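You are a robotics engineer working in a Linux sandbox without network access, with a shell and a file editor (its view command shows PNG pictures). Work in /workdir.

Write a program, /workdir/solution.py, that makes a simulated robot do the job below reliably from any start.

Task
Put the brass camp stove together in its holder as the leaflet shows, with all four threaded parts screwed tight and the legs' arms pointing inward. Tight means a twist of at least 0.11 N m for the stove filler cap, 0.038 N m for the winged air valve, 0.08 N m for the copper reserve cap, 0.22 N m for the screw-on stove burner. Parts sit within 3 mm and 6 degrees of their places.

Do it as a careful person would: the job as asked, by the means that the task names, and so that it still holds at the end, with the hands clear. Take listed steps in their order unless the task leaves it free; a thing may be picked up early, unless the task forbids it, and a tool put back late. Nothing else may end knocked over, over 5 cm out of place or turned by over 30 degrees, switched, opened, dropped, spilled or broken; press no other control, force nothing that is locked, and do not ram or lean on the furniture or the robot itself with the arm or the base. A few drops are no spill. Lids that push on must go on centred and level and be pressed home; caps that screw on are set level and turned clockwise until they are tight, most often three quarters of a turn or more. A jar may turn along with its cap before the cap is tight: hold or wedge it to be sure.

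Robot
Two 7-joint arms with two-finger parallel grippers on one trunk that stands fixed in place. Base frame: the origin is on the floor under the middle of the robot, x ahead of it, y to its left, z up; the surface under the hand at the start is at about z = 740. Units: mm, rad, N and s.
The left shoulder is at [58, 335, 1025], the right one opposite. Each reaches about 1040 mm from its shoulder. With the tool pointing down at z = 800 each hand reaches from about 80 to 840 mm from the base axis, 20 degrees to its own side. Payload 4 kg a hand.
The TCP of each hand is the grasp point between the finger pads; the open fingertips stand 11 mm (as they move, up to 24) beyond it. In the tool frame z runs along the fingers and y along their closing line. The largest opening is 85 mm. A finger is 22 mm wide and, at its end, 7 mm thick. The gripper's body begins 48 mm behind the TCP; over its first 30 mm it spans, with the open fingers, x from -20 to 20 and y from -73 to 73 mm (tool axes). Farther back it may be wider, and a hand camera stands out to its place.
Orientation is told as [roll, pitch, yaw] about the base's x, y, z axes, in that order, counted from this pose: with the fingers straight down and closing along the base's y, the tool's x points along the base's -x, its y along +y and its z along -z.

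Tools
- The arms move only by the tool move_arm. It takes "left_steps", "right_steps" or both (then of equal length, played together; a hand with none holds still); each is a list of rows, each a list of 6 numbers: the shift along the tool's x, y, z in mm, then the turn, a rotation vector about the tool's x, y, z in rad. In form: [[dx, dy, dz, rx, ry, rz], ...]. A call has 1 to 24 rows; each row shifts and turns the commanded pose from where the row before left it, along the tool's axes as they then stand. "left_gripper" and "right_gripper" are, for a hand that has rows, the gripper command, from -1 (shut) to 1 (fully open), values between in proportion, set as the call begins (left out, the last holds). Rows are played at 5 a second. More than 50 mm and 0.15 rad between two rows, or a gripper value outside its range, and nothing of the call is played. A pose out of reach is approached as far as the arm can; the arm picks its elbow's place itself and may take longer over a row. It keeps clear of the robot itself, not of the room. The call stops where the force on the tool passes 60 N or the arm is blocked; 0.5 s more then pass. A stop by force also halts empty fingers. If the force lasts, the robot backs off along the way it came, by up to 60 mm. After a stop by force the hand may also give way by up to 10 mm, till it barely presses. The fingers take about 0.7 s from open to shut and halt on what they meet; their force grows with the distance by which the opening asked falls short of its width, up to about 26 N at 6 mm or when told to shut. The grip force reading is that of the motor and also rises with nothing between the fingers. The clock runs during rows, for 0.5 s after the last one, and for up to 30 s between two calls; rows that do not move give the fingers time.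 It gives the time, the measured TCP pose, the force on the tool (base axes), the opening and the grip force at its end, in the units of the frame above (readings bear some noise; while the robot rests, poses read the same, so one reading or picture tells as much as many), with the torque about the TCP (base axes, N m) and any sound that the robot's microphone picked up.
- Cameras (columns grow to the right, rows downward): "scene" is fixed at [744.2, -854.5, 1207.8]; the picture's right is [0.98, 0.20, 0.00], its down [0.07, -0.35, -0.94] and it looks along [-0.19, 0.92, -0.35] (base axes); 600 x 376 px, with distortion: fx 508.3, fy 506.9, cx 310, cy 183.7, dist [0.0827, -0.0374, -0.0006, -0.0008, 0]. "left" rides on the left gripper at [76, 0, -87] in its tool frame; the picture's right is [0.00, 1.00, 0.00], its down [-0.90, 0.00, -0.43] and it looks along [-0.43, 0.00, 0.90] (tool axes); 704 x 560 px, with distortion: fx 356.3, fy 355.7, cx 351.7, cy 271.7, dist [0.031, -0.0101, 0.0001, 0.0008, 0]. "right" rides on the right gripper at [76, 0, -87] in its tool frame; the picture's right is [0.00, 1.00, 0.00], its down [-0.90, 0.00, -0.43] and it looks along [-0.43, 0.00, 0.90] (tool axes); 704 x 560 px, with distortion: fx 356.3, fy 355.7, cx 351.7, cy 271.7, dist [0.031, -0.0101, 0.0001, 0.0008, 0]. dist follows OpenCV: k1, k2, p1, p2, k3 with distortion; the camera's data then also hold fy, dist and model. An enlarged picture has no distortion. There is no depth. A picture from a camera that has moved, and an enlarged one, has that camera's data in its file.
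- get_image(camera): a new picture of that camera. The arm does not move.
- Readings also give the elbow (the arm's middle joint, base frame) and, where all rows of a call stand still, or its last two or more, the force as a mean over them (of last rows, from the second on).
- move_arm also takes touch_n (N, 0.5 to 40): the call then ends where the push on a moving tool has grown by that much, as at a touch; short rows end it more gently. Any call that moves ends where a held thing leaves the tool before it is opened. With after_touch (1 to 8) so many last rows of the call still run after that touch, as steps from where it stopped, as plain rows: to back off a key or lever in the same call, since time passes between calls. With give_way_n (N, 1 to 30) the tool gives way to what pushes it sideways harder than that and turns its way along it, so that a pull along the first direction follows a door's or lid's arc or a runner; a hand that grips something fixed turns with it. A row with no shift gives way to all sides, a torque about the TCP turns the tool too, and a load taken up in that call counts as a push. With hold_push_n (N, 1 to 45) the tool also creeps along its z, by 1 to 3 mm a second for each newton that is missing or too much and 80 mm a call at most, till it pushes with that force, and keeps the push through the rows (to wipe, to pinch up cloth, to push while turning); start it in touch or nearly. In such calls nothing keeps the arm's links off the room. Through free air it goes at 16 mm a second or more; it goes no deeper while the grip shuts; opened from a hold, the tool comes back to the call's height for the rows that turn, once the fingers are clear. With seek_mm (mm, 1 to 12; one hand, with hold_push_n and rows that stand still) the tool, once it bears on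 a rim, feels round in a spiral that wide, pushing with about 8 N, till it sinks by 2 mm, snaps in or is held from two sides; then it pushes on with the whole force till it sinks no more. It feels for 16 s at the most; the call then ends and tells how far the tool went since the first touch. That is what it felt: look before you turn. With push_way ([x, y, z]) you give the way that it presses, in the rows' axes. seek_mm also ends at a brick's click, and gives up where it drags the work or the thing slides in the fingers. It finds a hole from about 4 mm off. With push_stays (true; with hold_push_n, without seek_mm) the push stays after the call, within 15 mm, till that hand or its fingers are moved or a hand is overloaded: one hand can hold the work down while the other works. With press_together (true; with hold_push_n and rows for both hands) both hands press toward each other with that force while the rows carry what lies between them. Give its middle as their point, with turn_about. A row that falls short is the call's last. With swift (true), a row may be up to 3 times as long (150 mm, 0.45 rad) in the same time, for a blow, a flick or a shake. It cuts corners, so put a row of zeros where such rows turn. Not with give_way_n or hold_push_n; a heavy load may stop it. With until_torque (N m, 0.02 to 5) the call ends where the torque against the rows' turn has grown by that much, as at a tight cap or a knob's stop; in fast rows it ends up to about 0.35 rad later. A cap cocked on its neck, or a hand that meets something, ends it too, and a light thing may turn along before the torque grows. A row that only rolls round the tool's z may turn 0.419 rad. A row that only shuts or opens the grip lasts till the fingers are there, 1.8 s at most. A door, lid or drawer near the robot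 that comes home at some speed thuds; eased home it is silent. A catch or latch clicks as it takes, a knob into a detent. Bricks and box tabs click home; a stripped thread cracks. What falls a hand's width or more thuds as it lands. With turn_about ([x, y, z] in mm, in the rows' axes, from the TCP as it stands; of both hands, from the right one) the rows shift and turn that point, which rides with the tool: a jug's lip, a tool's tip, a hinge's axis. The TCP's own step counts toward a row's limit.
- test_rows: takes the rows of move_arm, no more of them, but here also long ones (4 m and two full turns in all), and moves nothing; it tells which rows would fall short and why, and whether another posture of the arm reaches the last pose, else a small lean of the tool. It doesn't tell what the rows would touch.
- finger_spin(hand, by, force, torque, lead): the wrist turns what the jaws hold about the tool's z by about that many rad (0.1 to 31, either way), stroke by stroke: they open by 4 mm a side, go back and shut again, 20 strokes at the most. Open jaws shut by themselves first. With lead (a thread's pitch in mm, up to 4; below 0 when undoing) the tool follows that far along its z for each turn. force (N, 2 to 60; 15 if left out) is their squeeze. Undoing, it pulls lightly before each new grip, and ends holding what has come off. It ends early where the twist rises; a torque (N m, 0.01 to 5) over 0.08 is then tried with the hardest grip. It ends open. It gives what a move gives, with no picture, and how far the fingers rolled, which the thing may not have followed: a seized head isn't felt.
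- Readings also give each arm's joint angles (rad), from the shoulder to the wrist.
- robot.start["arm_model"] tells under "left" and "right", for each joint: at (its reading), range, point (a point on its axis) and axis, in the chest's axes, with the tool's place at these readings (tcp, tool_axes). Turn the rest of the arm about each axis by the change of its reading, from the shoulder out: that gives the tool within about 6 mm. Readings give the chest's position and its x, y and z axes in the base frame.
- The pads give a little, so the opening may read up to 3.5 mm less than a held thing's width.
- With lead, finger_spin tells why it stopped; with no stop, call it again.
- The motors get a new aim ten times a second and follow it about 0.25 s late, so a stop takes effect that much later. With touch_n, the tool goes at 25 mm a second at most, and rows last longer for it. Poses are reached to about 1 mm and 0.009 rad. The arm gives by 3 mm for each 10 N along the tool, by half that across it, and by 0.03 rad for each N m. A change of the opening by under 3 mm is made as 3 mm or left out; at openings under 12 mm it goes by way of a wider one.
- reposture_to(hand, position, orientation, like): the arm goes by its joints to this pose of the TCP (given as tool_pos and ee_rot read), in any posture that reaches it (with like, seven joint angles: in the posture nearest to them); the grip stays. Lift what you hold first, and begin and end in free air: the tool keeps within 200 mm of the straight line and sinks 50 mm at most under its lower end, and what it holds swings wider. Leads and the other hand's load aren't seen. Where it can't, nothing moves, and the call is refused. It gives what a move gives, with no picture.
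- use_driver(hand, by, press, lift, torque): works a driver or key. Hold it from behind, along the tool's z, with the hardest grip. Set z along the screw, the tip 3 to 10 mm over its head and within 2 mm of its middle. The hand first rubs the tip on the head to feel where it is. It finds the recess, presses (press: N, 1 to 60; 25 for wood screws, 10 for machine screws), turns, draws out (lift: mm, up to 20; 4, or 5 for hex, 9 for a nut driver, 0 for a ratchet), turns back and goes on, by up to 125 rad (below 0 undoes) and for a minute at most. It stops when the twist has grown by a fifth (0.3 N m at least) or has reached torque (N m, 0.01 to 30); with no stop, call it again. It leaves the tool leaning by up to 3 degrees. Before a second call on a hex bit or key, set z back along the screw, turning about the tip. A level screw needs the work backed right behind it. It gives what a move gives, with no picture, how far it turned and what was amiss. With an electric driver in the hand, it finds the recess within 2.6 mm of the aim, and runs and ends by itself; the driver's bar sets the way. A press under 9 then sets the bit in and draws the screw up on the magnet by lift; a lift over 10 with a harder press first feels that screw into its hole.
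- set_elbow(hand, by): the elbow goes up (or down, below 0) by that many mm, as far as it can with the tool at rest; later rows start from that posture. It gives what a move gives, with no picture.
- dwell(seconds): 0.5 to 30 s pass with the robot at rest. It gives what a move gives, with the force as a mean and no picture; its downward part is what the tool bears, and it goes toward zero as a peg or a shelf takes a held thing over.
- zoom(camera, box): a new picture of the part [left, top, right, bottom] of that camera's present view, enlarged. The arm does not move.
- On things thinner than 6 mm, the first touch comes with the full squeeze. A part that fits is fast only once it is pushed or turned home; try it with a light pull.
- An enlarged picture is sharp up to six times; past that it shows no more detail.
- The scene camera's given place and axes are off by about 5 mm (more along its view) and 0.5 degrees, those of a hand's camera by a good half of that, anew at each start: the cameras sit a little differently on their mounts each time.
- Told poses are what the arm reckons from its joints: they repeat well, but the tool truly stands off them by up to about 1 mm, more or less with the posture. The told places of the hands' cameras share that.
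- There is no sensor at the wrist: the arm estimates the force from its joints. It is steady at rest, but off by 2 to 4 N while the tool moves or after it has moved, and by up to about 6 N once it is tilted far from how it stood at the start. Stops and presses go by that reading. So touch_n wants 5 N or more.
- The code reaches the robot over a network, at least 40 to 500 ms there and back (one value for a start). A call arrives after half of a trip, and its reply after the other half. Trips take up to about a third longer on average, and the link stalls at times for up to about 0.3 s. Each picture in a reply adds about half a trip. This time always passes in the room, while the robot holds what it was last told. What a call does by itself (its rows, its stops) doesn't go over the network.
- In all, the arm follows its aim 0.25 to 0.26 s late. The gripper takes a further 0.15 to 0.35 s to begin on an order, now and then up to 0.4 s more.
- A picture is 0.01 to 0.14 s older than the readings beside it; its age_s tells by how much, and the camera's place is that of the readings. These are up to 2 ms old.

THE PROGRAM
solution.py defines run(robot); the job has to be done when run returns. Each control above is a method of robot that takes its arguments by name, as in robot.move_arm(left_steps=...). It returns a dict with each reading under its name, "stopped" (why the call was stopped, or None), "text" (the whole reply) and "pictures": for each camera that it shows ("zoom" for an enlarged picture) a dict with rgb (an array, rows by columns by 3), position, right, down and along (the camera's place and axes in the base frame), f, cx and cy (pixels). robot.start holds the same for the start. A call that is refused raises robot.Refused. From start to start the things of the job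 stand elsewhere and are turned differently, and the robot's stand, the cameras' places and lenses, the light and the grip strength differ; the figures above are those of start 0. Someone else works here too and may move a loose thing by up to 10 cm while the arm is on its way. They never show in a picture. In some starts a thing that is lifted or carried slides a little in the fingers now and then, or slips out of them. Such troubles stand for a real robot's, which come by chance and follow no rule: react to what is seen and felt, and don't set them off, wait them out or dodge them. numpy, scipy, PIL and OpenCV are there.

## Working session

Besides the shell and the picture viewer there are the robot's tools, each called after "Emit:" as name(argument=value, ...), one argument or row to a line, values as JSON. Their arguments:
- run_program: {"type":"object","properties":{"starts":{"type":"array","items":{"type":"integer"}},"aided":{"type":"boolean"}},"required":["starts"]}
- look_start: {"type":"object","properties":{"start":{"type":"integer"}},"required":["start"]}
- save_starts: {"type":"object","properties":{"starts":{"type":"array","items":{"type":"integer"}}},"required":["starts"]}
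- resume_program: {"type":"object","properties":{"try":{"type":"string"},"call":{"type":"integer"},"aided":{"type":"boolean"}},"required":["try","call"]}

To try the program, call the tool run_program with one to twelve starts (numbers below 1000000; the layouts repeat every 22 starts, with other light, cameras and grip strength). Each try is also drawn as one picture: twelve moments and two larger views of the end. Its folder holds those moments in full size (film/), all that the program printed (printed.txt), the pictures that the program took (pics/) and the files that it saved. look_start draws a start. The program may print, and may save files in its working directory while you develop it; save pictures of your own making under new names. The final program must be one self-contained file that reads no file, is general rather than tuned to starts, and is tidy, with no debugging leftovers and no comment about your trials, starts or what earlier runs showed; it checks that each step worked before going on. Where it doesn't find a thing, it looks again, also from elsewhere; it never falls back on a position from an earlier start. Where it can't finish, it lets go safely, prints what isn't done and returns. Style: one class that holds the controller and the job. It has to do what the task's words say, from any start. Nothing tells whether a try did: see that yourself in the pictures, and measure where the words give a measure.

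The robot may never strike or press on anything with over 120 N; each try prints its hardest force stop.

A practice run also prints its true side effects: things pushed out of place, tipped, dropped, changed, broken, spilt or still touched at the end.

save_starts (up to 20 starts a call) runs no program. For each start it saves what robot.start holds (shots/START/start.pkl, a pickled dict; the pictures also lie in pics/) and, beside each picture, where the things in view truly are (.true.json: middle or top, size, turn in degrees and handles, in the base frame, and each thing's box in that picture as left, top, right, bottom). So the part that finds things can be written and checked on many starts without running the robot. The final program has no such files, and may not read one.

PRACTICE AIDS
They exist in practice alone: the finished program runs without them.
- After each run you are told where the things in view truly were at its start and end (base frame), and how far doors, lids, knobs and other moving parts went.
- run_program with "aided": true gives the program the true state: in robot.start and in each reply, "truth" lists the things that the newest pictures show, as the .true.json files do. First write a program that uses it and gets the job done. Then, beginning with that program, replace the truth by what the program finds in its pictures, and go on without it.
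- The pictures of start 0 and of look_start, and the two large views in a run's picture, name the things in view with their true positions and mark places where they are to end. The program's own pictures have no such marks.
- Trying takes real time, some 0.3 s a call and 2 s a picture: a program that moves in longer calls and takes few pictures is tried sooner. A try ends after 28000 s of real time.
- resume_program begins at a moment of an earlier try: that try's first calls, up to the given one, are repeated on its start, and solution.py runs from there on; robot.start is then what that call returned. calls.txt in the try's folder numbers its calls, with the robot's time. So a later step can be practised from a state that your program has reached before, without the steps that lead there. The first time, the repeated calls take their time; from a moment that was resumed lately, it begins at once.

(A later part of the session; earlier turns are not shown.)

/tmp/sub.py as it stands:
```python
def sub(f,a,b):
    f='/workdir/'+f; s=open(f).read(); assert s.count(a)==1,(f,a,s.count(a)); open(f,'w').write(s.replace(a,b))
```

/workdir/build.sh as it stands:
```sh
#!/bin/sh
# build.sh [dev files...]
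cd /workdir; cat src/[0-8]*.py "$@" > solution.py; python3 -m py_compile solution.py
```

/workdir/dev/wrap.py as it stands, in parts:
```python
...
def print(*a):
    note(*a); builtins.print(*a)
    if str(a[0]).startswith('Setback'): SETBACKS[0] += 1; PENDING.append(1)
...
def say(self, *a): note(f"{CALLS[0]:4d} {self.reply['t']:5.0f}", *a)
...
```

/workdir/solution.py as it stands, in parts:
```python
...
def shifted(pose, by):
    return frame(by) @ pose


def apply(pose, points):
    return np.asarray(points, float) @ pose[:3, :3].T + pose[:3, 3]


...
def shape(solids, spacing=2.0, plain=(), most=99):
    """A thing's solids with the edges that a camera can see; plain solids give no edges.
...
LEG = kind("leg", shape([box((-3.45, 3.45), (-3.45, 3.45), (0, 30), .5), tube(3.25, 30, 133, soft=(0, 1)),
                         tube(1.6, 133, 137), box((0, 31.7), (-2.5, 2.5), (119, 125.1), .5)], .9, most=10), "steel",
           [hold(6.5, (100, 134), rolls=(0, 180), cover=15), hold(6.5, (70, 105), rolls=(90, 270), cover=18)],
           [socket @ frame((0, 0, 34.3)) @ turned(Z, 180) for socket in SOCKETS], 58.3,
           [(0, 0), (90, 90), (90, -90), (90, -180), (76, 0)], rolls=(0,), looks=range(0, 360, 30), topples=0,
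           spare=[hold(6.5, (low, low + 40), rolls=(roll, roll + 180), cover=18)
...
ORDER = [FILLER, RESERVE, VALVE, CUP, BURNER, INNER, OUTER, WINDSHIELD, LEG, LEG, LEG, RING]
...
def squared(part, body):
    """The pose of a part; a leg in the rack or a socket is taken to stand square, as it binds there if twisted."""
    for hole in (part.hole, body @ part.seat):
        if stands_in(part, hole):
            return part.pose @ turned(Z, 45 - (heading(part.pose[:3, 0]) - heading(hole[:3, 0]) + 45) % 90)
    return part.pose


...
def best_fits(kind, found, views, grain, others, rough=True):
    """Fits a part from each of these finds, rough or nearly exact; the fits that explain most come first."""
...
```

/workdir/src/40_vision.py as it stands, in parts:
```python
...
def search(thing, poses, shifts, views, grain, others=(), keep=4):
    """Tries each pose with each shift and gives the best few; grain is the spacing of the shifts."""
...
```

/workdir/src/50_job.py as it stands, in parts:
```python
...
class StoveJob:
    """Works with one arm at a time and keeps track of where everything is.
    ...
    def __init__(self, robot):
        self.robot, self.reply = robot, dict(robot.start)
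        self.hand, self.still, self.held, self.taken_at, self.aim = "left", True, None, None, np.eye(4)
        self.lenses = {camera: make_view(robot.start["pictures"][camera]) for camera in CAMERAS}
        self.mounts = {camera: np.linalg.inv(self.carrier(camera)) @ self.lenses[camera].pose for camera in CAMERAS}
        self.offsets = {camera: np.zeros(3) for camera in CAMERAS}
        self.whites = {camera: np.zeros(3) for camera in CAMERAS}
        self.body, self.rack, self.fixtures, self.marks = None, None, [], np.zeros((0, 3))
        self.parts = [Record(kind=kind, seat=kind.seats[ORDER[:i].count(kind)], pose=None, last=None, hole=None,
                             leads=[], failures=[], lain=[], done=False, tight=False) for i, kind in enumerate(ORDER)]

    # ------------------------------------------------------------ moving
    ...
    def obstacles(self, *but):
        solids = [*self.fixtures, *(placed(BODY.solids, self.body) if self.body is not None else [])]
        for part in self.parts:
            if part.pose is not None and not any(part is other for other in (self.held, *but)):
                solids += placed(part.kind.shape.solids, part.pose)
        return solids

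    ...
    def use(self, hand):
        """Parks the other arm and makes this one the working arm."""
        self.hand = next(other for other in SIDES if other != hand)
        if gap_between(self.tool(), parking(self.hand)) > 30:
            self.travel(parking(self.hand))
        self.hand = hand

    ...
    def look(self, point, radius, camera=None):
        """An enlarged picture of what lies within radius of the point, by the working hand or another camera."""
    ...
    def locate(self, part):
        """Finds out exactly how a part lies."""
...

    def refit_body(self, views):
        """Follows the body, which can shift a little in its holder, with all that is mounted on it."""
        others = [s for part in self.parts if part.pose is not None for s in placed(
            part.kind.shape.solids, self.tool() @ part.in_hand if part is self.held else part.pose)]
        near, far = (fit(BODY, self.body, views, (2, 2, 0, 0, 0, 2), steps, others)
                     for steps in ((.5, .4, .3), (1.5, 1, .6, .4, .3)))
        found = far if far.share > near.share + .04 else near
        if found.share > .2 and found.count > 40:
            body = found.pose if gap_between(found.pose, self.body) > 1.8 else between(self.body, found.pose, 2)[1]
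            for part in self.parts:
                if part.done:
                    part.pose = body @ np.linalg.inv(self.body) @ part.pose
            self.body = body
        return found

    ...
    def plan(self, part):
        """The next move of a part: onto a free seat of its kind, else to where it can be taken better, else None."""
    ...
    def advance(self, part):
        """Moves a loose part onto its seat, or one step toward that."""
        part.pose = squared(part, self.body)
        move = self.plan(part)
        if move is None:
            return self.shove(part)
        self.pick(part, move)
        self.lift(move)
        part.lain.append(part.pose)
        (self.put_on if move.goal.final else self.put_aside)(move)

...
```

```bash
cd /workdir; python3 - <<'E'
exec(open('/workdir/dev/sub.py').read())
sub('src/50_job.py','''                             leads=[], failures=[], lain=[], done=False, tight=False) for i, kind in enumerate(ORDER)]
''','''                             leads=[], failures=[], lain=[], showing=.5, done=False, tight=False)
                      for i, kind in enumerate(ORDER)]
''')
sub('src/50_job.py','''    def refit_body(self, views):
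''','''    def showing(self, part):
        """How well the scene camera shows a part where it is thought to be."""
        view = self.look(apply(part.pose, part.kind.shape.middle), part.kind.size + 18, "scene")
        return best_fits(part.kind, [part], [view], 2, self.obstacles(part))[0].score

    def check_others(self, but):
        """Locates anew each other loose part that shows much less well than before, as it may have been moved."""
        others = [part for part in self.parts if not (part.done or part is but or part.kind is LEG)]
        for part, showing in [(part, self.showing(part)) for part in others]:
            if showing < .6 * part.showing:
                self.locate(part)
            part.showing = showing

    def refit_body(self, views):
''')
sub('src/50_job.py','''        part.pose = squared(part, self.body)
        move = self.plan(part)
''','''        self.check_others(part)
        part.pose = squared(part, self.body)
        move = self.plan(part)
''')
E
cat > dev/rollcall.py <<'E'
_showing = StoveJob.showing; FIRST = set()
def showing(self, part):
    s = _showing(self, part); extra = ''
    if part.kind.name not in FIRST:
        FIRST.add(part.kind.name)
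        pose = part.pose; W = []
        for d in ((70, 0, 0), (-35, 60, 0), (-35, -60, 0)):
            part.pose = shifted(pose, np.array(d)); W.append(round(float(_showing(self, part)), 2))
        part.pose = pose; extra = f'wrong {W}'
    say(self, ' showing', part.kind.name, f'{s:.2f} was {part.showing:.2f}', extra); return s
StoveJob.showing = showing
def screw(self, part):
    self.check_others(part); self.use('right' if self.hand == 'left' else 'left'); self.check_others(part)
    raise LookupError('UNTIL')
StoveJob.screw = screw
E
./build.sh dev/wrap.py dev/rollcall.py; python3 -c "import ast;ast.parse(open('solution.py').read())"
```

```text
(no output)
```

Emit:
run_program(
  starts=[245,235,237,243,222,224,225,228],
)

```text
start 245: the program ran to its end; ended at 340 s after 220 calls; force stops 0; side effects: none; picture: runs/060_start245/film.png
truly, at the start (base frame, mm): spirit cup middle [641.0, 184.0, 746.0], turned -138.0 degrees; inner flame cap middle [613.0, -257.0, 749.0], turned -97.0 degrees; black outer flame cap middle [670.0, 119.0, 752.0], turned -27.0 degrees; stove windshield middle [455.0, -71.0, 775.0], turned 34.0 degrees; stove leg middle [286.0, 120.0, 820.0], turned -133.0 degrees; stove leg middle [322.0, 86.0, 820.0], turned -133.0 degrees; stove leg middle [359.0, 52.0, 820.0], turned -133.0 degrees; iron pot ring middle [451.0, 224.0, 768.0], turned -43.0 degrees; stove filler cap middle [454.0, 17.0, 751.0], turned -139.0 degrees; winged air valve middle [579.0, -105.0, 758.0], turned -39.0 degrees; copper reserve cap middle [396.0, -35.0, 749.0], turned 1.0 degrees; screw-on stove burner middle [709.0, 32.0, 768.0], turned -173.0 degrees; stove frame board middle [389.0, 158.0, 756.0], turned -43.0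 degrees; brass stove body middle [575.0, 57.0, 796.0], turned -45.0 degrees; stove burner board middle [679.0, -99.0, 751.0], turned -45.0 degrees; stove leaflet middle [783.0, 274.0, 873.0], turned -39.0 degrees
truly, at the end (base frame, mm): spirit cup middle [641.0, 184.0, 746.0], turned -138.0 degrees; inner flame cap middle [613.0, -257.0, 749.0], turned -97.0 degrees; black outer flame cap middle [670.0, 119.0, 752.0], turned -27.0 degrees; stove windshield middle [455.0, -71.0, 775.0], turned 34.0 degrees; stove leg middle [286.0, 120.0, 820.0], turned -133.0 degrees; stove leg middle [322.0, 86.0, 820.0], turned -133.0 degrees; stove leg middle [359.0, 52.0, 820.0], turned -133.0 degrees; iron pot ring middle [451.0, 224.0, 768.0], turned -43.0 degrees; stove filler cap middle [533.0, 25.0, 832.0], turned -140.0 degrees; winged air valve middle [579.0, -105.0, 758.0], turned -39.0 degrees; copper reserve cap middle [396.0, -35.0, 749.0], turned 1.0 degrees; screw-on stove burner middle [709.0, 32.0, 768.0], turned -173.0 degrees; light switch rocker middle [802.0, 660.0, 1193.0], turned to 7.0 degrees (shut -7.0, open 7.0); door lever middle [609.0, 907.0, 1021.0], turned to -0.0 degrees (shut 0.0, open 40.0)
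truly, parts that move: light switch rocker turns from -7 (shut) to 7 (open) degrees: 7 at the start, 7 to 7 on the way, 7 at the end; door lever turns from 0 (shut) to 40 (open) degrees: -0 at the start, -0 to -0 on the way, -0 at the end
Stopped: UNTIL.
Not done: seating the filler cap, seating the reserve cap, seating the air valve, seating the spirit cup, seating the burner, seating the inner flame cap, seating the outer flame cap, seating the windshield, seating the leg, seating the leg, seating the leg, seating the pot ring.
calls 220 real 622 sim 339.5

start 235: the program ran to its end; ended at 374 s after 205 calls; force stops 0; side effects: none; picture: runs/060_start235/film.png
truly, at the start (base frame, mm): spirit cup middle [514.0, -67.0, 746.0], turned 133.0 degrees; inner flame cap middle [643.0, -211.0, 749.0], turned -171.0 degrees; black outer flame cap middle [809.0, -144.0, 764.0], turned 53.0 degrees; stove windshield middle [393.0, 5.0, 782.0], turned -61.0 degrees; stove leg middle [382.0, 132.0, 820.0], turned -132.0 degrees; stove leg middle [419.0, 99.0, 820.0], turned -132.0 degrees; stove leg middle [456.0, 65.0, 820.0], turned -132.0 degrees; iron pot ring middle [545.0, 239.0, 768.0], turned -42.0 degrees; stove filler cap middle [855.0, -25.0, 763.0], turned -153.0 degrees; winged air valve middle [698.0, 173.0, 746.0], turned -130.0 degrees; copper reserve cap middle [798.0, 35.0, 761.0], turned 104.0 degrees; screw-on stove burner middle [750.0, -243.0, 757.0], turned -165.0 degrees; stove frame board middle [485.0, 172.0, 756.0], turned -42.0 degrees; brass stove body middle [645.0, 57.0, 796.0], turned -45.0 degrees; stove burner board middle [750.0, -99.0, 751.0], turned -45.0 degrees
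truly, at the end (base frame, mm): spirit cup middle [514.0, -67.0, 746.0], turned 133.0 degrees; inner flame cap middle [643.0, -211.0, 749.0], turned -171.0 degrees; black outer flame cap middle [809.0, -144.0, 764.0], turned 53.0 degrees; stove windshield middle [393.0, 5.0, 782.0], turned -61.0 degrees; stove leg middle [382.0, 132.0, 820.0], turned -132.0 degrees; stove leg middle [419.0, 99.0, 820.0], turned -132.0 degrees; stove leg middle [456.0, 65.0, 820.0], turned -132.0 degrees; iron pot ring middle [545.0, 239.0, 768.0], turned -42.0 degrees; stove filler cap middle [605.0, 25.0, 832.0], turned -79.0 degrees; winged air valve middle [698.0, 173.0, 746.0], turned -130.0 degrees; copper reserve cap middle [798.0, 35.0, 761.0], turned 104.0 degrees; screw-on stove burner middle [750.0, -243.0, 757.0], turned -165.0 degrees
Stopped: UNTIL.
Not done: seating the filler cap, seating the reserve cap, seating the air valve, seating the spirit cup, seating the burner, seating the inner flame cap, seating the outer flame cap, seating the windshield, seating the leg, seating the leg, seating the leg, seating the pot ring.
calls 205 real 634 sim 370.1

start 237: the program ran to its end; ended at 300 s after 207 calls; force stops 0; side effects: none; picture: runs/060_start237/film.png
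truly, at the start (base frame, mm): spirit cup middle [374.0, -33.0, 746.0], turned 174.0 degrees; inner flame cap middle [693.0, -90.0, 749.0], turned 135.0 degrees; black outer flame cap middle [660.0, 30.0, 752.0], turned 31.0 degrees; stove windshield middle [496.0, 179.0, 787.0], turned 172.0 degrees; stove leg middle [428.0, 234.0, 820.0], turned 176.0 degrees; stove leg middle [424.0, 184.0, 820.0], turned 176.0 degrees; stove leg middle [421.0, 134.0, 820.0], turned 176.0 degrees; iron pot ring middle [612.0, 171.0, 768.0], turned -94.0 degrees; stove filler cap middle [445.0, -63.0, 751.0], turned 117.0 degrees; winged air valve middle [359.0, -173.0, 758.0], turned 31.0 degrees; copper reserve cap middle [423.0, -253.0, 761.0], turned -70.0 degrees; screw-on stove burner middle [674.0, -300.0, 757.0], turned 54.0 degrees; stove frame board middle [522.0, 177.0, 756.0], turned -94.0 degrees; brass stove body middle [547.0, -16.0, 796.0], turned -90.0 degrees; stove burner board middle [469.0, -239.0, 751.0], turned -90.0 degrees
truly, at the end (base frame, mm): spirit cup middle [374.0, -33.0, 746.0], turned 174.0 degrees; inner flame cap middle [693.0, -90.0, 749.0], turned 135.0 degrees; black outer flame cap middle [660.0, 30.0, 752.0], turned 31.0 degrees; stove windshield middle [496.0, 179.0, 787.0], turned 172.0 degrees; stove leg middle [428.0, 234.0, 820.0], turned 176.0 degrees; stove leg middle [424.0, 184.0, 820.0], turned 176.0 degrees; stove leg middle [421.0, 134.0, 820.0], turned 176.0 degrees; iron pot ring middle [612.0, 171.0, 768.0], turned -94.0 degrees; stove filler cap middle [495.0, -9.0, 832.0], turned 80.0 degrees; winged air valve middle [359.0, -173.0, 758.0], turned 31.0 degrees; copper reserve cap middle [423.0, -253.0, 761.0],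 turned -70.0 degrees; screw-on stove burner middle [674.0, -300.0, 757.0], turned 54.0 degrees; stove burner board middle [469.0, -239.0, 751.0], turned -90.0 degrees
Stopped: UNTIL.
Not done: seating the filler cap, seating the reserve cap, seating the air valve, seating the spirit cup, seating the burner, seating the inner flame cap, seating the outer flame cap, seating the windshield, seating the leg, seating the leg, seating the leg, seating the pot ring.
calls 207 real 586 sim 299.1

start 243: the program ran to its end; ended at 465 s after 227 calls; force stops 0; side effects: none; picture: runs/060_start243/film.png
truly, at the start (base frame, mm): spirit cup middle [422.0, -60.0, 746.0], turned -157.0 degrees; inner flame cap middle [646.0, -144.0, 761.0], turned 150.0 degrees; black outer flame cap middle [582.0, -272.0, 755.0], turned 135.0 degrees; stove windshield middle [374.0, 190.0, 787.0], turned -48.0 degrees; stove leg middle [321.0, 154.0, 820.0], turned -138.0 degrees; stove leg middle [355.0, 118.0, 820.0], turned -138.0 degrees; stove leg middle [388.0, 81.0, 820.0], turned -138.0 degrees; iron pot ring middle [493.0, 245.0, 768.0], turned -48.0 degrees; stove filler cap middle [494.0, -11.0, 751.0], turned -109.0 degrees; winged air valve middle [767.0, 53.0, 746.0], turned -84.0 degrees; copper reserve cap middle [739.0, 4.0, 751.0], turned -32.0 degrees; screw-on stove burner middle [444.0, -126.0, 757.0], turned 154.0 degrees; brass stove body middle [575.0, 57.0, 796.0], turned -45.0 degrees; stove burner board middle [691.0, -148.0, 751.0], turned -34.0 degrees; stove frame board middle [427.0, 184.0, 756.0], turned -48.0 degrees
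truly, at the end (base frame, mm): spirit cup middle [422.0, -60.0, 746.0], turned -157.0 degrees; inner flame cap middle [646.0, -144.0, 761.0], turned 150.0 degrees; black outer flame cap middle [582.0, -272.0, 755.0], turned 135.0 degrees; stove windshield middle [374.0, 190.0, 787.0], turned -48.0 degrees; stove leg middle [321.0, 154.0, 820.0], turned -138.0 degrees; stove leg middle [355.0, 118.0, 820.0], turned -138.0 degrees; stove leg middle [388.0, 81.0, 820.0], turned -138.0 degrees; iron pot ring middle [493.0, 245.0, 768.0], turned -48.0 degrees; stove filler cap middle [535.0, 25.0, 832.0], turned -122.0 degrees; winged air valve middle [767.0, 53.0, 746.0], turned -84.0 degrees; copper reserve cap middle [739.0, 4.0, 751.0], turned -32.0 degrees; screw-on stove burner middle [444.0, -126.0, 757.0], turned 154.0 degrees; stove frame board middle [427.0, 184.0, 756.0], turned -48.0 degrees
truly, parts that move: door lever turns from 0 (shut) to 40 (open) degrees: -0 at the start, -0 to -0 on the way, -0 at the end
Stopped: UNTIL.
Not done: seating the filler cap, seating the reserve cap, seating the air valve, seating the spirit cup, seating the burner, seating the inner flame cap, seating the outer flame cap, seating the windshield, seating the leg, seating the leg, seating the leg, seating the pot ring.
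calls 227 real 685 sim 458.7

start 222: the program ran to its end; ended at 332 s after 223 calls; force stops 0; side effects: none; picture: runs/060_start222/film.png
truly, at the start (base frame, mm): spirit cup middle [670.0, 67.0, 746.0], turned 70.0 degrees; inner flame cap middle [800.0, -44.0, 749.0], turned -35.0 degrees; black outer flame cap middle [551.0, -196.0, 752.0], turned 153.0 degrees; stove windshield middle [430.0, -125.0, 775.0], turned 170.0 degrees; stove leg middle [333.0, 8.0, 820.0], turned -133.0 degrees; stove leg middle [369.0, -26.0, 820.0], turned -133.0 degrees; stove leg middle [406.0, -60.0, 820.0], turned -133.0 degrees; iron pot ring middle [497.0, 112.0, 768.0], turned -43.0 degrees; stove filler cap middle [486.0, -186.0, 751.0], turned 28.0 degrees; winged air valve middle [777.0, -360.0, 746.0], turned 18.0 degrees; copper reserve cap middle [631.0, -349.0, 749.0], turned 126.0 degrees; screw-on stove burner middle [789.0, -244.0, 766.0], turned -32.0 degrees; stove frame board middle [436.0, 46.0, 756.0], turned -43.0 degrees; brass stove body middle [610.0, -49.0, 796.0], turned -45.0 degrees; stove burner board middle [714.0, -205.0, 751.0], turned -45.0 degrees; stove leaflet middle [787.0, 187.0, 873.0], turned -40.0 degrees
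truly, at the end (base frame, mm): spirit cup middle [670.0, 67.0, 746.0], turned 70.0 degrees; inner flame cap middle [800.0, -44.0, 749.0], turned -35.0 degrees; black outer flame cap middle [551.0, -196.0, 752.0], turned 153.0 degrees; stove windshield middle [430.0, -125.0, 775.0], turned 170.0 degrees; stove leg middle [333.0, 8.0, 820.0], turned -133.0 degrees; stove leg middle [369.0, -26.0, 820.0], turned -133.0 degrees; stove leg middle [406.0, -60.0, 820.0], turned -133.0 degrees; iron pot ring middle [497.0, 112.0, 768.0], turned -43.0 degrees; stove filler cap middle [569.0, -81.0, 832.0], turned -2.0 degrees; winged air valve middle [777.0, -360.0, 746.0], turned 18.0 degrees; copper reserve cap middle [631.0, -349.0, 749.0], turned 126.0 degrees; screw-on stove burner middle [789.0, -244.0, 766.0], turned -32.0 degrees; door lever middle [644.0, 801.0, 1021.0], turned to -0.0 degrees (shut 0.0, open 40.0); light switch rocker middle [837.0, 554.0, 1193.0], turned to 7.0 degrees (shut -7.0, open 7.0)
truly, parts that move: light switch rocker turns from -7 (shut) to 7 (open) degrees: 7 at the start, 7 to 7 on the way, 7 at the end; door lever turns from 0 (shut) to 40 (open) degrees: -0 at the start, -0 to -0 on the way, -0 at the end
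Stopped: UNTIL.
Not done: seating the filler cap, seating the reserve cap, seating the air valve, seating the spirit cup, seating the burner, seating the inner flame cap, seating the outer flame cap, seating the windshield, seating the leg, seating the leg, seating the leg, seating the pot ring.
calls 223 real 632 sim 330.7

start 224: the program ran to its end; ended at 319 s after 204 calls; force stops 0; side effects: none; picture: runs/060_start224/film.png
truly, at the start (base frame, mm): spirit cup middle [485.0, 147.0, 758.0], turned 116.0 degrees; inner flame cap middle [805.0, 61.0, 749.0], turned -164.0 degrees; black outer flame cap middle [751.0, 105.0, 752.0], turned 57.0 degrees; stove windshield middle [530.0, -126.0, 775.0], turned -38.0 degrees; stove leg middle [416.0, 116.0, 820.0], turned -137.0 degrees; stove leg middle [450.0, 80.0, 820.0], turned -137.0 degrees; stove leg middle [484.0, 43.0, 820.0], turned -137.0 degrees; iron pot ring middle [589.0, 207.0, 768.0], turned -47.0 degrees; stove filler cap middle [686.0, -269.0, 751.0], turned -49.0 degrees; winged air valve middle [596.0, -74.0, 746.0], turned 159.0 degrees; copper reserve cap middle [803.0, -17.0, 761.0], turned 8.0 degrees; screw-on stove burner middle [911.0, -171.0, 757.0], turned 46.0 degrees; stove frame board middle [523.0, 146.0, 756.0], turned -47.0 degrees; brass stove body middle [681.0, 22.0, 796.0], turned -45.0 degrees
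truly, at the end (base frame, mm): spirit cup middle [485.0, 147.0, 758.0], turned 116.0 degrees; inner flame cap middle [805.0, 61.0, 749.0], turned -164.0 degrees; black outer flame cap middle [751.0, 105.0, 752.0], turned 57.0 degrees; stove windshield middle [530.0, -126.0, 775.0], turned -38.0 degrees; stove leg middle [416.0, 116.0, 820.0], turned -137.0 degrees; stove leg middle [450.0, 80.0, 820.0], turned -137.0 degrees; stove leg middle [484.0, 43.0, 820.0], turned -137.0 degrees; iron pot ring middle [589.0, 207.0, 768.0], turned -47.0 degrees; stove filler cap middle [641.0, -11.0, 832.0], turned -76.0 degrees; winged air valve middle [596.0, -74.0, 746.0], turned 159.0 degrees; copper reserve cap middle [803.0, -17.0, 761.0], turned 8.0 degrees; screw-on stove burner middle [911.0, -171.0, 757.0], turned 46.0 degrees
Stopped: UNTIL.
Not done: seating the filler cap, seating the reserve cap, seating the air valve, seating the spirit cup, seating the burner, seating the inner flame cap, seating the outer flame cap, seating the windshield, seating the leg, seating the leg, seating the leg, seating the pot ring.
calls 204 real 614 sim 317.0

start 225: the program ran to its end; ended at 420 s after 244 calls; force stops 0; side effects: none; picture: runs/060_start225/film.png
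truly, at the start (base frame, mm): spirit cup middle [404.0, 226.0, 758.0], turned -80.0 degrees; inner flame cap middle [234.0, -200.0, 749.0], turned 119.0 degrees; black outer flame cap middle [580.0, -66.0, 752.0], turned 178.0 degrees; stove windshield middle [308.0, -27.0, 775.0], turned -51.0 degrees; stove leg middle [322.0, 216.0, 820.0], turned 179.0 degrees; stove leg middle [321.0, 166.0, 820.0], turned 179.0 degrees; stove leg middle [319.0, 116.0, 820.0], turned 179.0 degrees; iron pot ring middle [509.0, 161.0, 768.0], turned -91.0 degrees; stove filler cap middle [581.0, -192.0, 751.0], turned -129.0 degrees; winged air valve middle [357.0, -290.0, 746.0], turned 24.0 degrees; copper reserve cap middle [471.0, -292.0, 749.0], turned 110.0 degrees; screw-on stove burner middle [569.0, 16.0, 757.0], turned 101.0 degrees; brass stove body middle [447.0, -16.0, 796.0], turned -90.0 degrees; stove burner board middle [410.0, -200.0, 751.0], turned -90.0 degrees; stove frame board middle [419.0, 164.0, 756.0], turned -91.0 degrees; stove leaflet middle [766.0, 31.0, 873.0], turned -92.0 degrees
truly, at the end (base frame, mm): spirit cup middle [404.0, 226.0, 758.0], turned -80.0 degrees; inner flame cap middle [234.0, -200.0, 749.0], turned 119.0 degrees; black outer flame cap middle [580.0, -66.0, 752.0], turned 178.0 degrees; stove windshield middle [308.0, -27.0, 775.0], turned -51.0 degrees; stove leg middle [322.0, 216.0, 820.0], turned 179.0 degrees; stove leg middle [321.0, 166.0, 820.0], turned 179.0 degrees; stove leg middle [319.0, 116.0, 820.0], turned 179.0 degrees; iron pot ring middle [509.0, 161.0, 768.0], turned -91.0 degrees; stove filler cap middle [395.0, -11.0, 832.0], turned 167.0 degrees; winged air valve middle [357.0, -290.0, 746.0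], turned 24.0 degrees; copper reserve cap middle [471.0, -292.0, 749.0], turned 110.0 degrees; screw-on stove burner middle [569.0, 16.0, 757.0], turned 101.0 degrees; green t-shirt middle [710.0, -384.0, 775.0], its own corners (two of the hem, then the upper outer ends) [[715.0, -303.0, 742.0], [733.0, -379.0, 741.0], [612.0, -400.0, 741.0], [783.0, -323.0, 743.0]], the middle of its top edge [657.0, -476.0, 742.0], 17% lying open; stove burner board middle [410.0, -200.0, 751.0], turned -90.0 degrees
Stopped: UNTIL.
Not done: seating the filler cap, seating the reserve cap, seating the air valve, seating the spirit cup, seating the burner, seating the inner flame cap, seating the outer flame cap, seating the windshield, seating the leg, seating the leg, seating the leg, seating the pot ring.
calls 244 real 706 sim 418.5

start 228: the program ran to its end; ended at 406 s after 255 calls; force stops 0; side effects: none; picture: runs/060_start228/film.png
truly, at the start (base frame, mm): spirit cup middle [428.0, 168.0, 758.0], turned 114.0 degrees; inner flame cap middle [764.0, 130.0, 749.0], turned 119.0 degrees; black outer flame cap middle [542.0, -58.0, 752.0], turned -133.0 degrees; stove windshield middle [453.0, 49.0, 775.0], turned 138.0 degrees; stove leg middle [324.0, 171.0, 820.0], turned -135.0 degrees; stove leg middle [360.0, 135.0, 820.0], turned -135.0 degrees; stove leg middle [395.0, 100.0, 820.0], turned -135.0 degrees; iron pot ring middle [492.0, 269.0, 768.0], turned -45.0 degrees; stove filler cap middle [689.0, 169.0, 751.0], turned 11.0 degrees; winged air valve middle [664.0, -64.0, 758.0], turned 102.0 degrees; copper reserve cap middle [754.0, -35.0, 761.0], turned -3.0 degrees; screw-on stove burner middle [528.0, 18.0, 757.0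], turned 130.0 degrees; stove frame board middle [429.0, 205.0, 756.0], turned -45.0 degrees; brass stove body middle [610.0, 93.0, 796.0], turned -45.0 degrees; stove leaflet middle [817.0, 340.0, 873.0], turned -61.0 degrees
truly, at the end (base frame, mm): spirit cup middle [428.0, 168.0, 758.0], turned 114.0 degrees; inner flame cap middle [764.0, 130.0, 749.0], turned 119.0 degrees; black outer flame cap middle [542.0, -58.0, 752.0], turned -133.0 degrees; stove windshield middle [453.0, 49.0, 775.0], turned 138.0 degrees; stove leg middle [324.0, 171.0, 820.0], turned -135.0 degrees; stove leg middle [360.0, 135.0, 820.0], turned -135.0 degrees; stove leg middle [395.0, 100.0, 820.0], turned -135.0 degrees; iron pot ring middle [492.0, 269.0, 768.0], turned -45.0 degrees; stove filler cap middle [569.0, 60.0, 832.0], turned -73.0 degrees; winged air valve middle [664.0, -64.0, 758.0], turned 102.0 degrees; copper reserve cap middle [754.0, -35.0, 761.0], turned -3.0 degrees; screw-on stove burner middle [528.0, 18.0, 757.0], turned 130.0 degrees; stove frame board middle [429.0, 205.0, 756.0], turned -45.0 degrees
Stopped: UNTIL.
Not done: seating the filler cap, seating the reserve cap, seating the air valve, seating the spirit cup, seating the burner, seating the inner flame cap, seating the outer flame cap, seating the windshield, seating the leg, seating the leg, seating the leg, seating the pot ring.
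calls 255 real 647 sim 406.1
```

```bash
cd /workdir; ./build.sh; python3 - <<'E'
import re,collections
for s in (245,235,237,243,222,224,225,228):
    D=collections.OrderedDict(); loc=[]; seen=False
    for l in open(f'runs/060_start{s}/log.txt'):
        m=re.search(r'showing (.*) ([\d.]+) was ([\d.]+) ?(.*)',l)
        if m:
            seen=True; D.setdefault(m[1],[]).append(m[2]+(' '+m[4] if m[4] else ''))
        elif seen and ('==' in l or 'WEAK' in l or 'Setback' in l): loc.append(l.strip().split('real')[0][-22:].strip())
    print('start',s)
    for k,v in D.items(): print('   ',k.ljust(16),' | '.join(v))
    print('    locates:',loc)
E
```

```text
start 245
    reserve cap      0.69 wrong [0.0, 0.01, 0.03] | 0.68 | 0.68
    air valve        0.49 wrong [0.02, 0.07, 0.04] | 0.45 | 0.45
    spirit cup       0.55 wrong [0.02, 0.03, 0.0] | 0.55 | 0.55
    burner           0.63 wrong [0.02, 0.02, 0.09] | 0.63 | 0.62
    inner flame cap  0.25 wrong [0.14, 0.11, 0.2] | 0.23 | 0.24
    outer flame cap  0.57 wrong [0.04, 0.04, 0.01] | 0.57 | 0.56
    windshield       0.67 wrong [0.2, 0.1, 0.11] | 0.70 | 0.70
    pot ring         0.68 wrong [0.08, 0.07, 0.07] | 0.65 | 0.68
    locates: ['66 == inner flame cap', '5   328 == filler cap']
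start 235
    reserve cap      0.51 wrong [0.0, 0.0, 0.02] | 0.50 | 0.52
    air valve        0.62 wrong [0.01, 0.01, 0.01] | 0.62 | 0.61
    spirit cup       0.54 wrong [0.0, 0.0, 0.01] | 0.55 | 0.55
    burner           0.60 wrong [0.02, 0.01, 0.0] | 0.61 | 0.60
    inner flame cap  0.49 wrong [0.02, 0.07, 0.18] | 0.60 | 0.60
    outer flame cap  0.64 wrong [0.01, 0.02, 0.03] | 0.64 | 0.63
    windshield       0.69 wrong [0.06, 0.06, 0.1] | 0.69 | 0.69
    pot ring         0.65 wrong [0.02, 0.04, 0.05] | 0.66 | 0.67
    locates: ['0   354 == filler cap']
start 237
    reserve cap      0.19 wrong [0.02, 0.0, 0.03] | 0.18 | 0.17
    air valve        0.46 wrong [0.04, 0.01, 0.0] | 0.48 | 0.48
    spirit cup       0.58 wrong [0.02, 0.01, 0.01] | 0.57 | 0.58
    burner           0.60 wrong [0.03, 0.06, 0.01] | 0.61 | 0.62
    inner flame cap  0.57 wrong [0.0, 0.07, 0.09] | 0.53 | 0.57
    outer flame cap  0.60 wrong [0.05, 0.07, 0.01] | 0.59 | 0.61
    windshield       0.78 wrong [0.06, 0.08, 0.12] | 0.78 | 0.78
    pot ring         0.70 wrong [0.05, 0.05, 0.11] | 0.68 | 0.70
    locates: ['245 == reserve cap', '2   288 == filler cap']
start 243
    reserve cap      0.67 wrong [0.02, 0.04, 0.01] | 0.67 | 0.67
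    air valve        0.49 wrong [0.0, 0.0, 0.05] | 0.49 | 0.49
    spirit cup       0.47 wrong [0.01, 0.03, 0.04] | 0.53 | 0.52
    burner           0.68 wrong [0.03, 0.05, 0.02] | 0.68 | 0.68
    inner flame cap  0.26 wrong [0.03, 0.26, 0.14] | 0.19 | 0.26
    outer flame cap  0.62 wrong [0.01, 0.02, 0.05] | 0.62 | 0.62
    windshield       0.74 wrong [0.04, 0.33, 0.1] | 0.73 | 0.74
    pot ring         0.66 wrong [0.06, 0.1, 0.03] | 0.66 | 0.66
    locates: ['55 == inner flame cap', '2   436 == filler cap']
start 222
    reserve cap      0.22 wrong [0.03, 0.01, 0.02] | 0.24 | 0.23
    air valve        0.19 wrong [0.0, 0.05, 0.0] | 0.11 | 0.12
    spirit cup       0.45 wrong [0.02, 0.02, 0.0] | 0.45 | 0.45
    burner           0.65 wrong [0.01, 0.04, 0.03] | 0.65 | 0.65
    inner flame cap  0.57 wrong [0.18, 0.08, 0.04] | 0.58 | 0.57
    outer flame cap  0.27 wrong [0.03, 0.03, 0.01] | 0.27 | 0.28
    windshield       0.71 wrong [0.18, 0.05, 0.17] | 0.73 | 0.73
    pot ring         0.59 wrong [0.0, 0.07, 0.04] | 0.61 | 0.61
    locates: ['266 == reserve cap', '62   275 == air valve', '83 == outer flame cap', '8   319 == filler cap']
start 224
    reserve cap      0.58 wrong [0.01, 0.03, 0.03] | 0.57 | 0.56
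    air valve        0.61 wrong [0.01, 0.01, 0.02] | 0.63 | 0.64
    spirit cup       0.47 wrong [0.0, 0.03, 0.0] | 0.50 | 0.53
    burner           0.58 wrong [0.0, 0.0, 0.02] | 0.58 | 0.58
    inner flame cap  0.55 wrong [0.02, 0.03, 0.0] | 0.55 | 0.56
    outer flame cap  0.61 wrong [0.0, 0.02, 0.01] | 0.60 | 0.61
    windshield       0.70 wrong [0.25, 0.07, 0.2] | 0.70 | 0.70
    pot ring         0.54 wrong [0.02, 0.12, 0.07] | 0.61 | 0.61
    locates: ['9   304 == filler cap']
start 225
    reserve cap      0.60 wrong [0.02, 0.01, 0.0] | 0.56 | 0.56
    air valve        0.40 wrong [0.03, 0.0, 0.0] | 0.41 | 0.41
    spirit cup       0.17 wrong [0.04, 0.02, 0.0] | 0.18 | 0.18
    burner           0.64 wrong [0.02, 0.04, 0.03] | 0.63 | 0.63
    inner flame cap  0.59 wrong [0.0, 0.14, 0.1] | 0.60 | 0.60
    outer flame cap  0.59 wrong [0.03, 0.12, 0.0] | 0.63 | 0.63
    windshield       0.69 wrong [0.06, 0.1, 0.05] | 0.70 | 0.70
    pot ring         0.70 wrong [0.03, 0.04, 0.06] | 0.70 | 0.70
    locates: ['0   334 == spirit cup', '9   403 == filler cap']
start 228
    reserve cap      0.69 wrong [0.02, 0.02, 0.01] | 0.70 | 0.71
    air valve        0.62 wrong [0.03, 0.06, 0.01] | 0.62 | 0.62
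    spirit cup       0.02 wrong [0.04, 0.02, 0.01] | 0.01 | 0.00
    burner           0.03 wrong [0.04, 0.03, 0.02] | 0.03 | 0.03
    inner flame cap  0.57 wrong [0.05, 0.04, 0.05] | 0.57 | 0.56
    outer flame cap  0.21 wrong [0.04, 0.14, 0.01] | 0.43 | 0.00
    windshield       0.63 wrong [0.08, 0.05, 0.09] | 0.63 | 0.68
    pot ring         0.07 wrong [0.09, 0.06, 0.09] | 0.07 | 0.00
    locates: ['3   260 == spirit cup', '159   274 == burner', '83 == outer flame cap', '171   289 == pot ring', '4   352 == filler cap', '9   357 == spirit cup', '5   371 == spirit cup', '84 == outer flame cap', '247   393 == pot ring']
```

```bash
cd /workdir; python3 - <<'E'
exec(open('/workdir/dev/sub.py').read())
sub('src/50_job.py','if showing < .6 * part.showing:','if showing < .7 * part.showing - .06:')
E
./build.sh; awk 'length>120' solution.py; python3 -c "import ast;ast.parse(open('solution.py').read())"; diff dev/solution_058.py solution.py; grep -n "development\|pickle\|open(" solution.py; cp solution.py dev/solution_061.py; rm -rf dev/src_v12; cp -r src dev/src_v12
```

```text
1384c1384,1385
<                              leads=[], failures=[], lain=[], done=False, tight=False) for i, kind in enumerate(ORDER)]
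---
>                              leads=[], failures=[], lain=[], showing=.5, done=False, tight=False)
>                       for i, kind in enumerate(ORDER)]
1684a1686,1698
>     def showing(self, part):
>         """How well the scene camera shows a part where it is thought to be."""
>         view = self.look(apply(part.pose, part.kind.shape.middle), part.kind.size + 18, "scene")
>         return best_fits(part.kind, [part], [view], 2, self.obstacles(part))[0].score
> 
>     def check_others(self, but):
>         """Locates anew each other loose part that shows much less well than before, as it may have been moved."""
>         others = [part for part in self.parts if not (part.done or part is but or part.kind is LEG)]
>         for part, showing in [(part, self.showing(part)) for part in others]:
>             if showing < .7 * part.showing - .06:
>                 self.locate(part)
>             part.showing = showing
> 
2023a2038
>         self.check_others(part)
1147:def in_the_open(kind, pose, solids):
1161:        each.score *= np.interp(in_the_open(kind, each.pose, others), (.6, .78), (.5, 1))
1361:            best.promise = best.score * lure ** .5 * in_the_open(kind, best.pose, plugged(others))
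```

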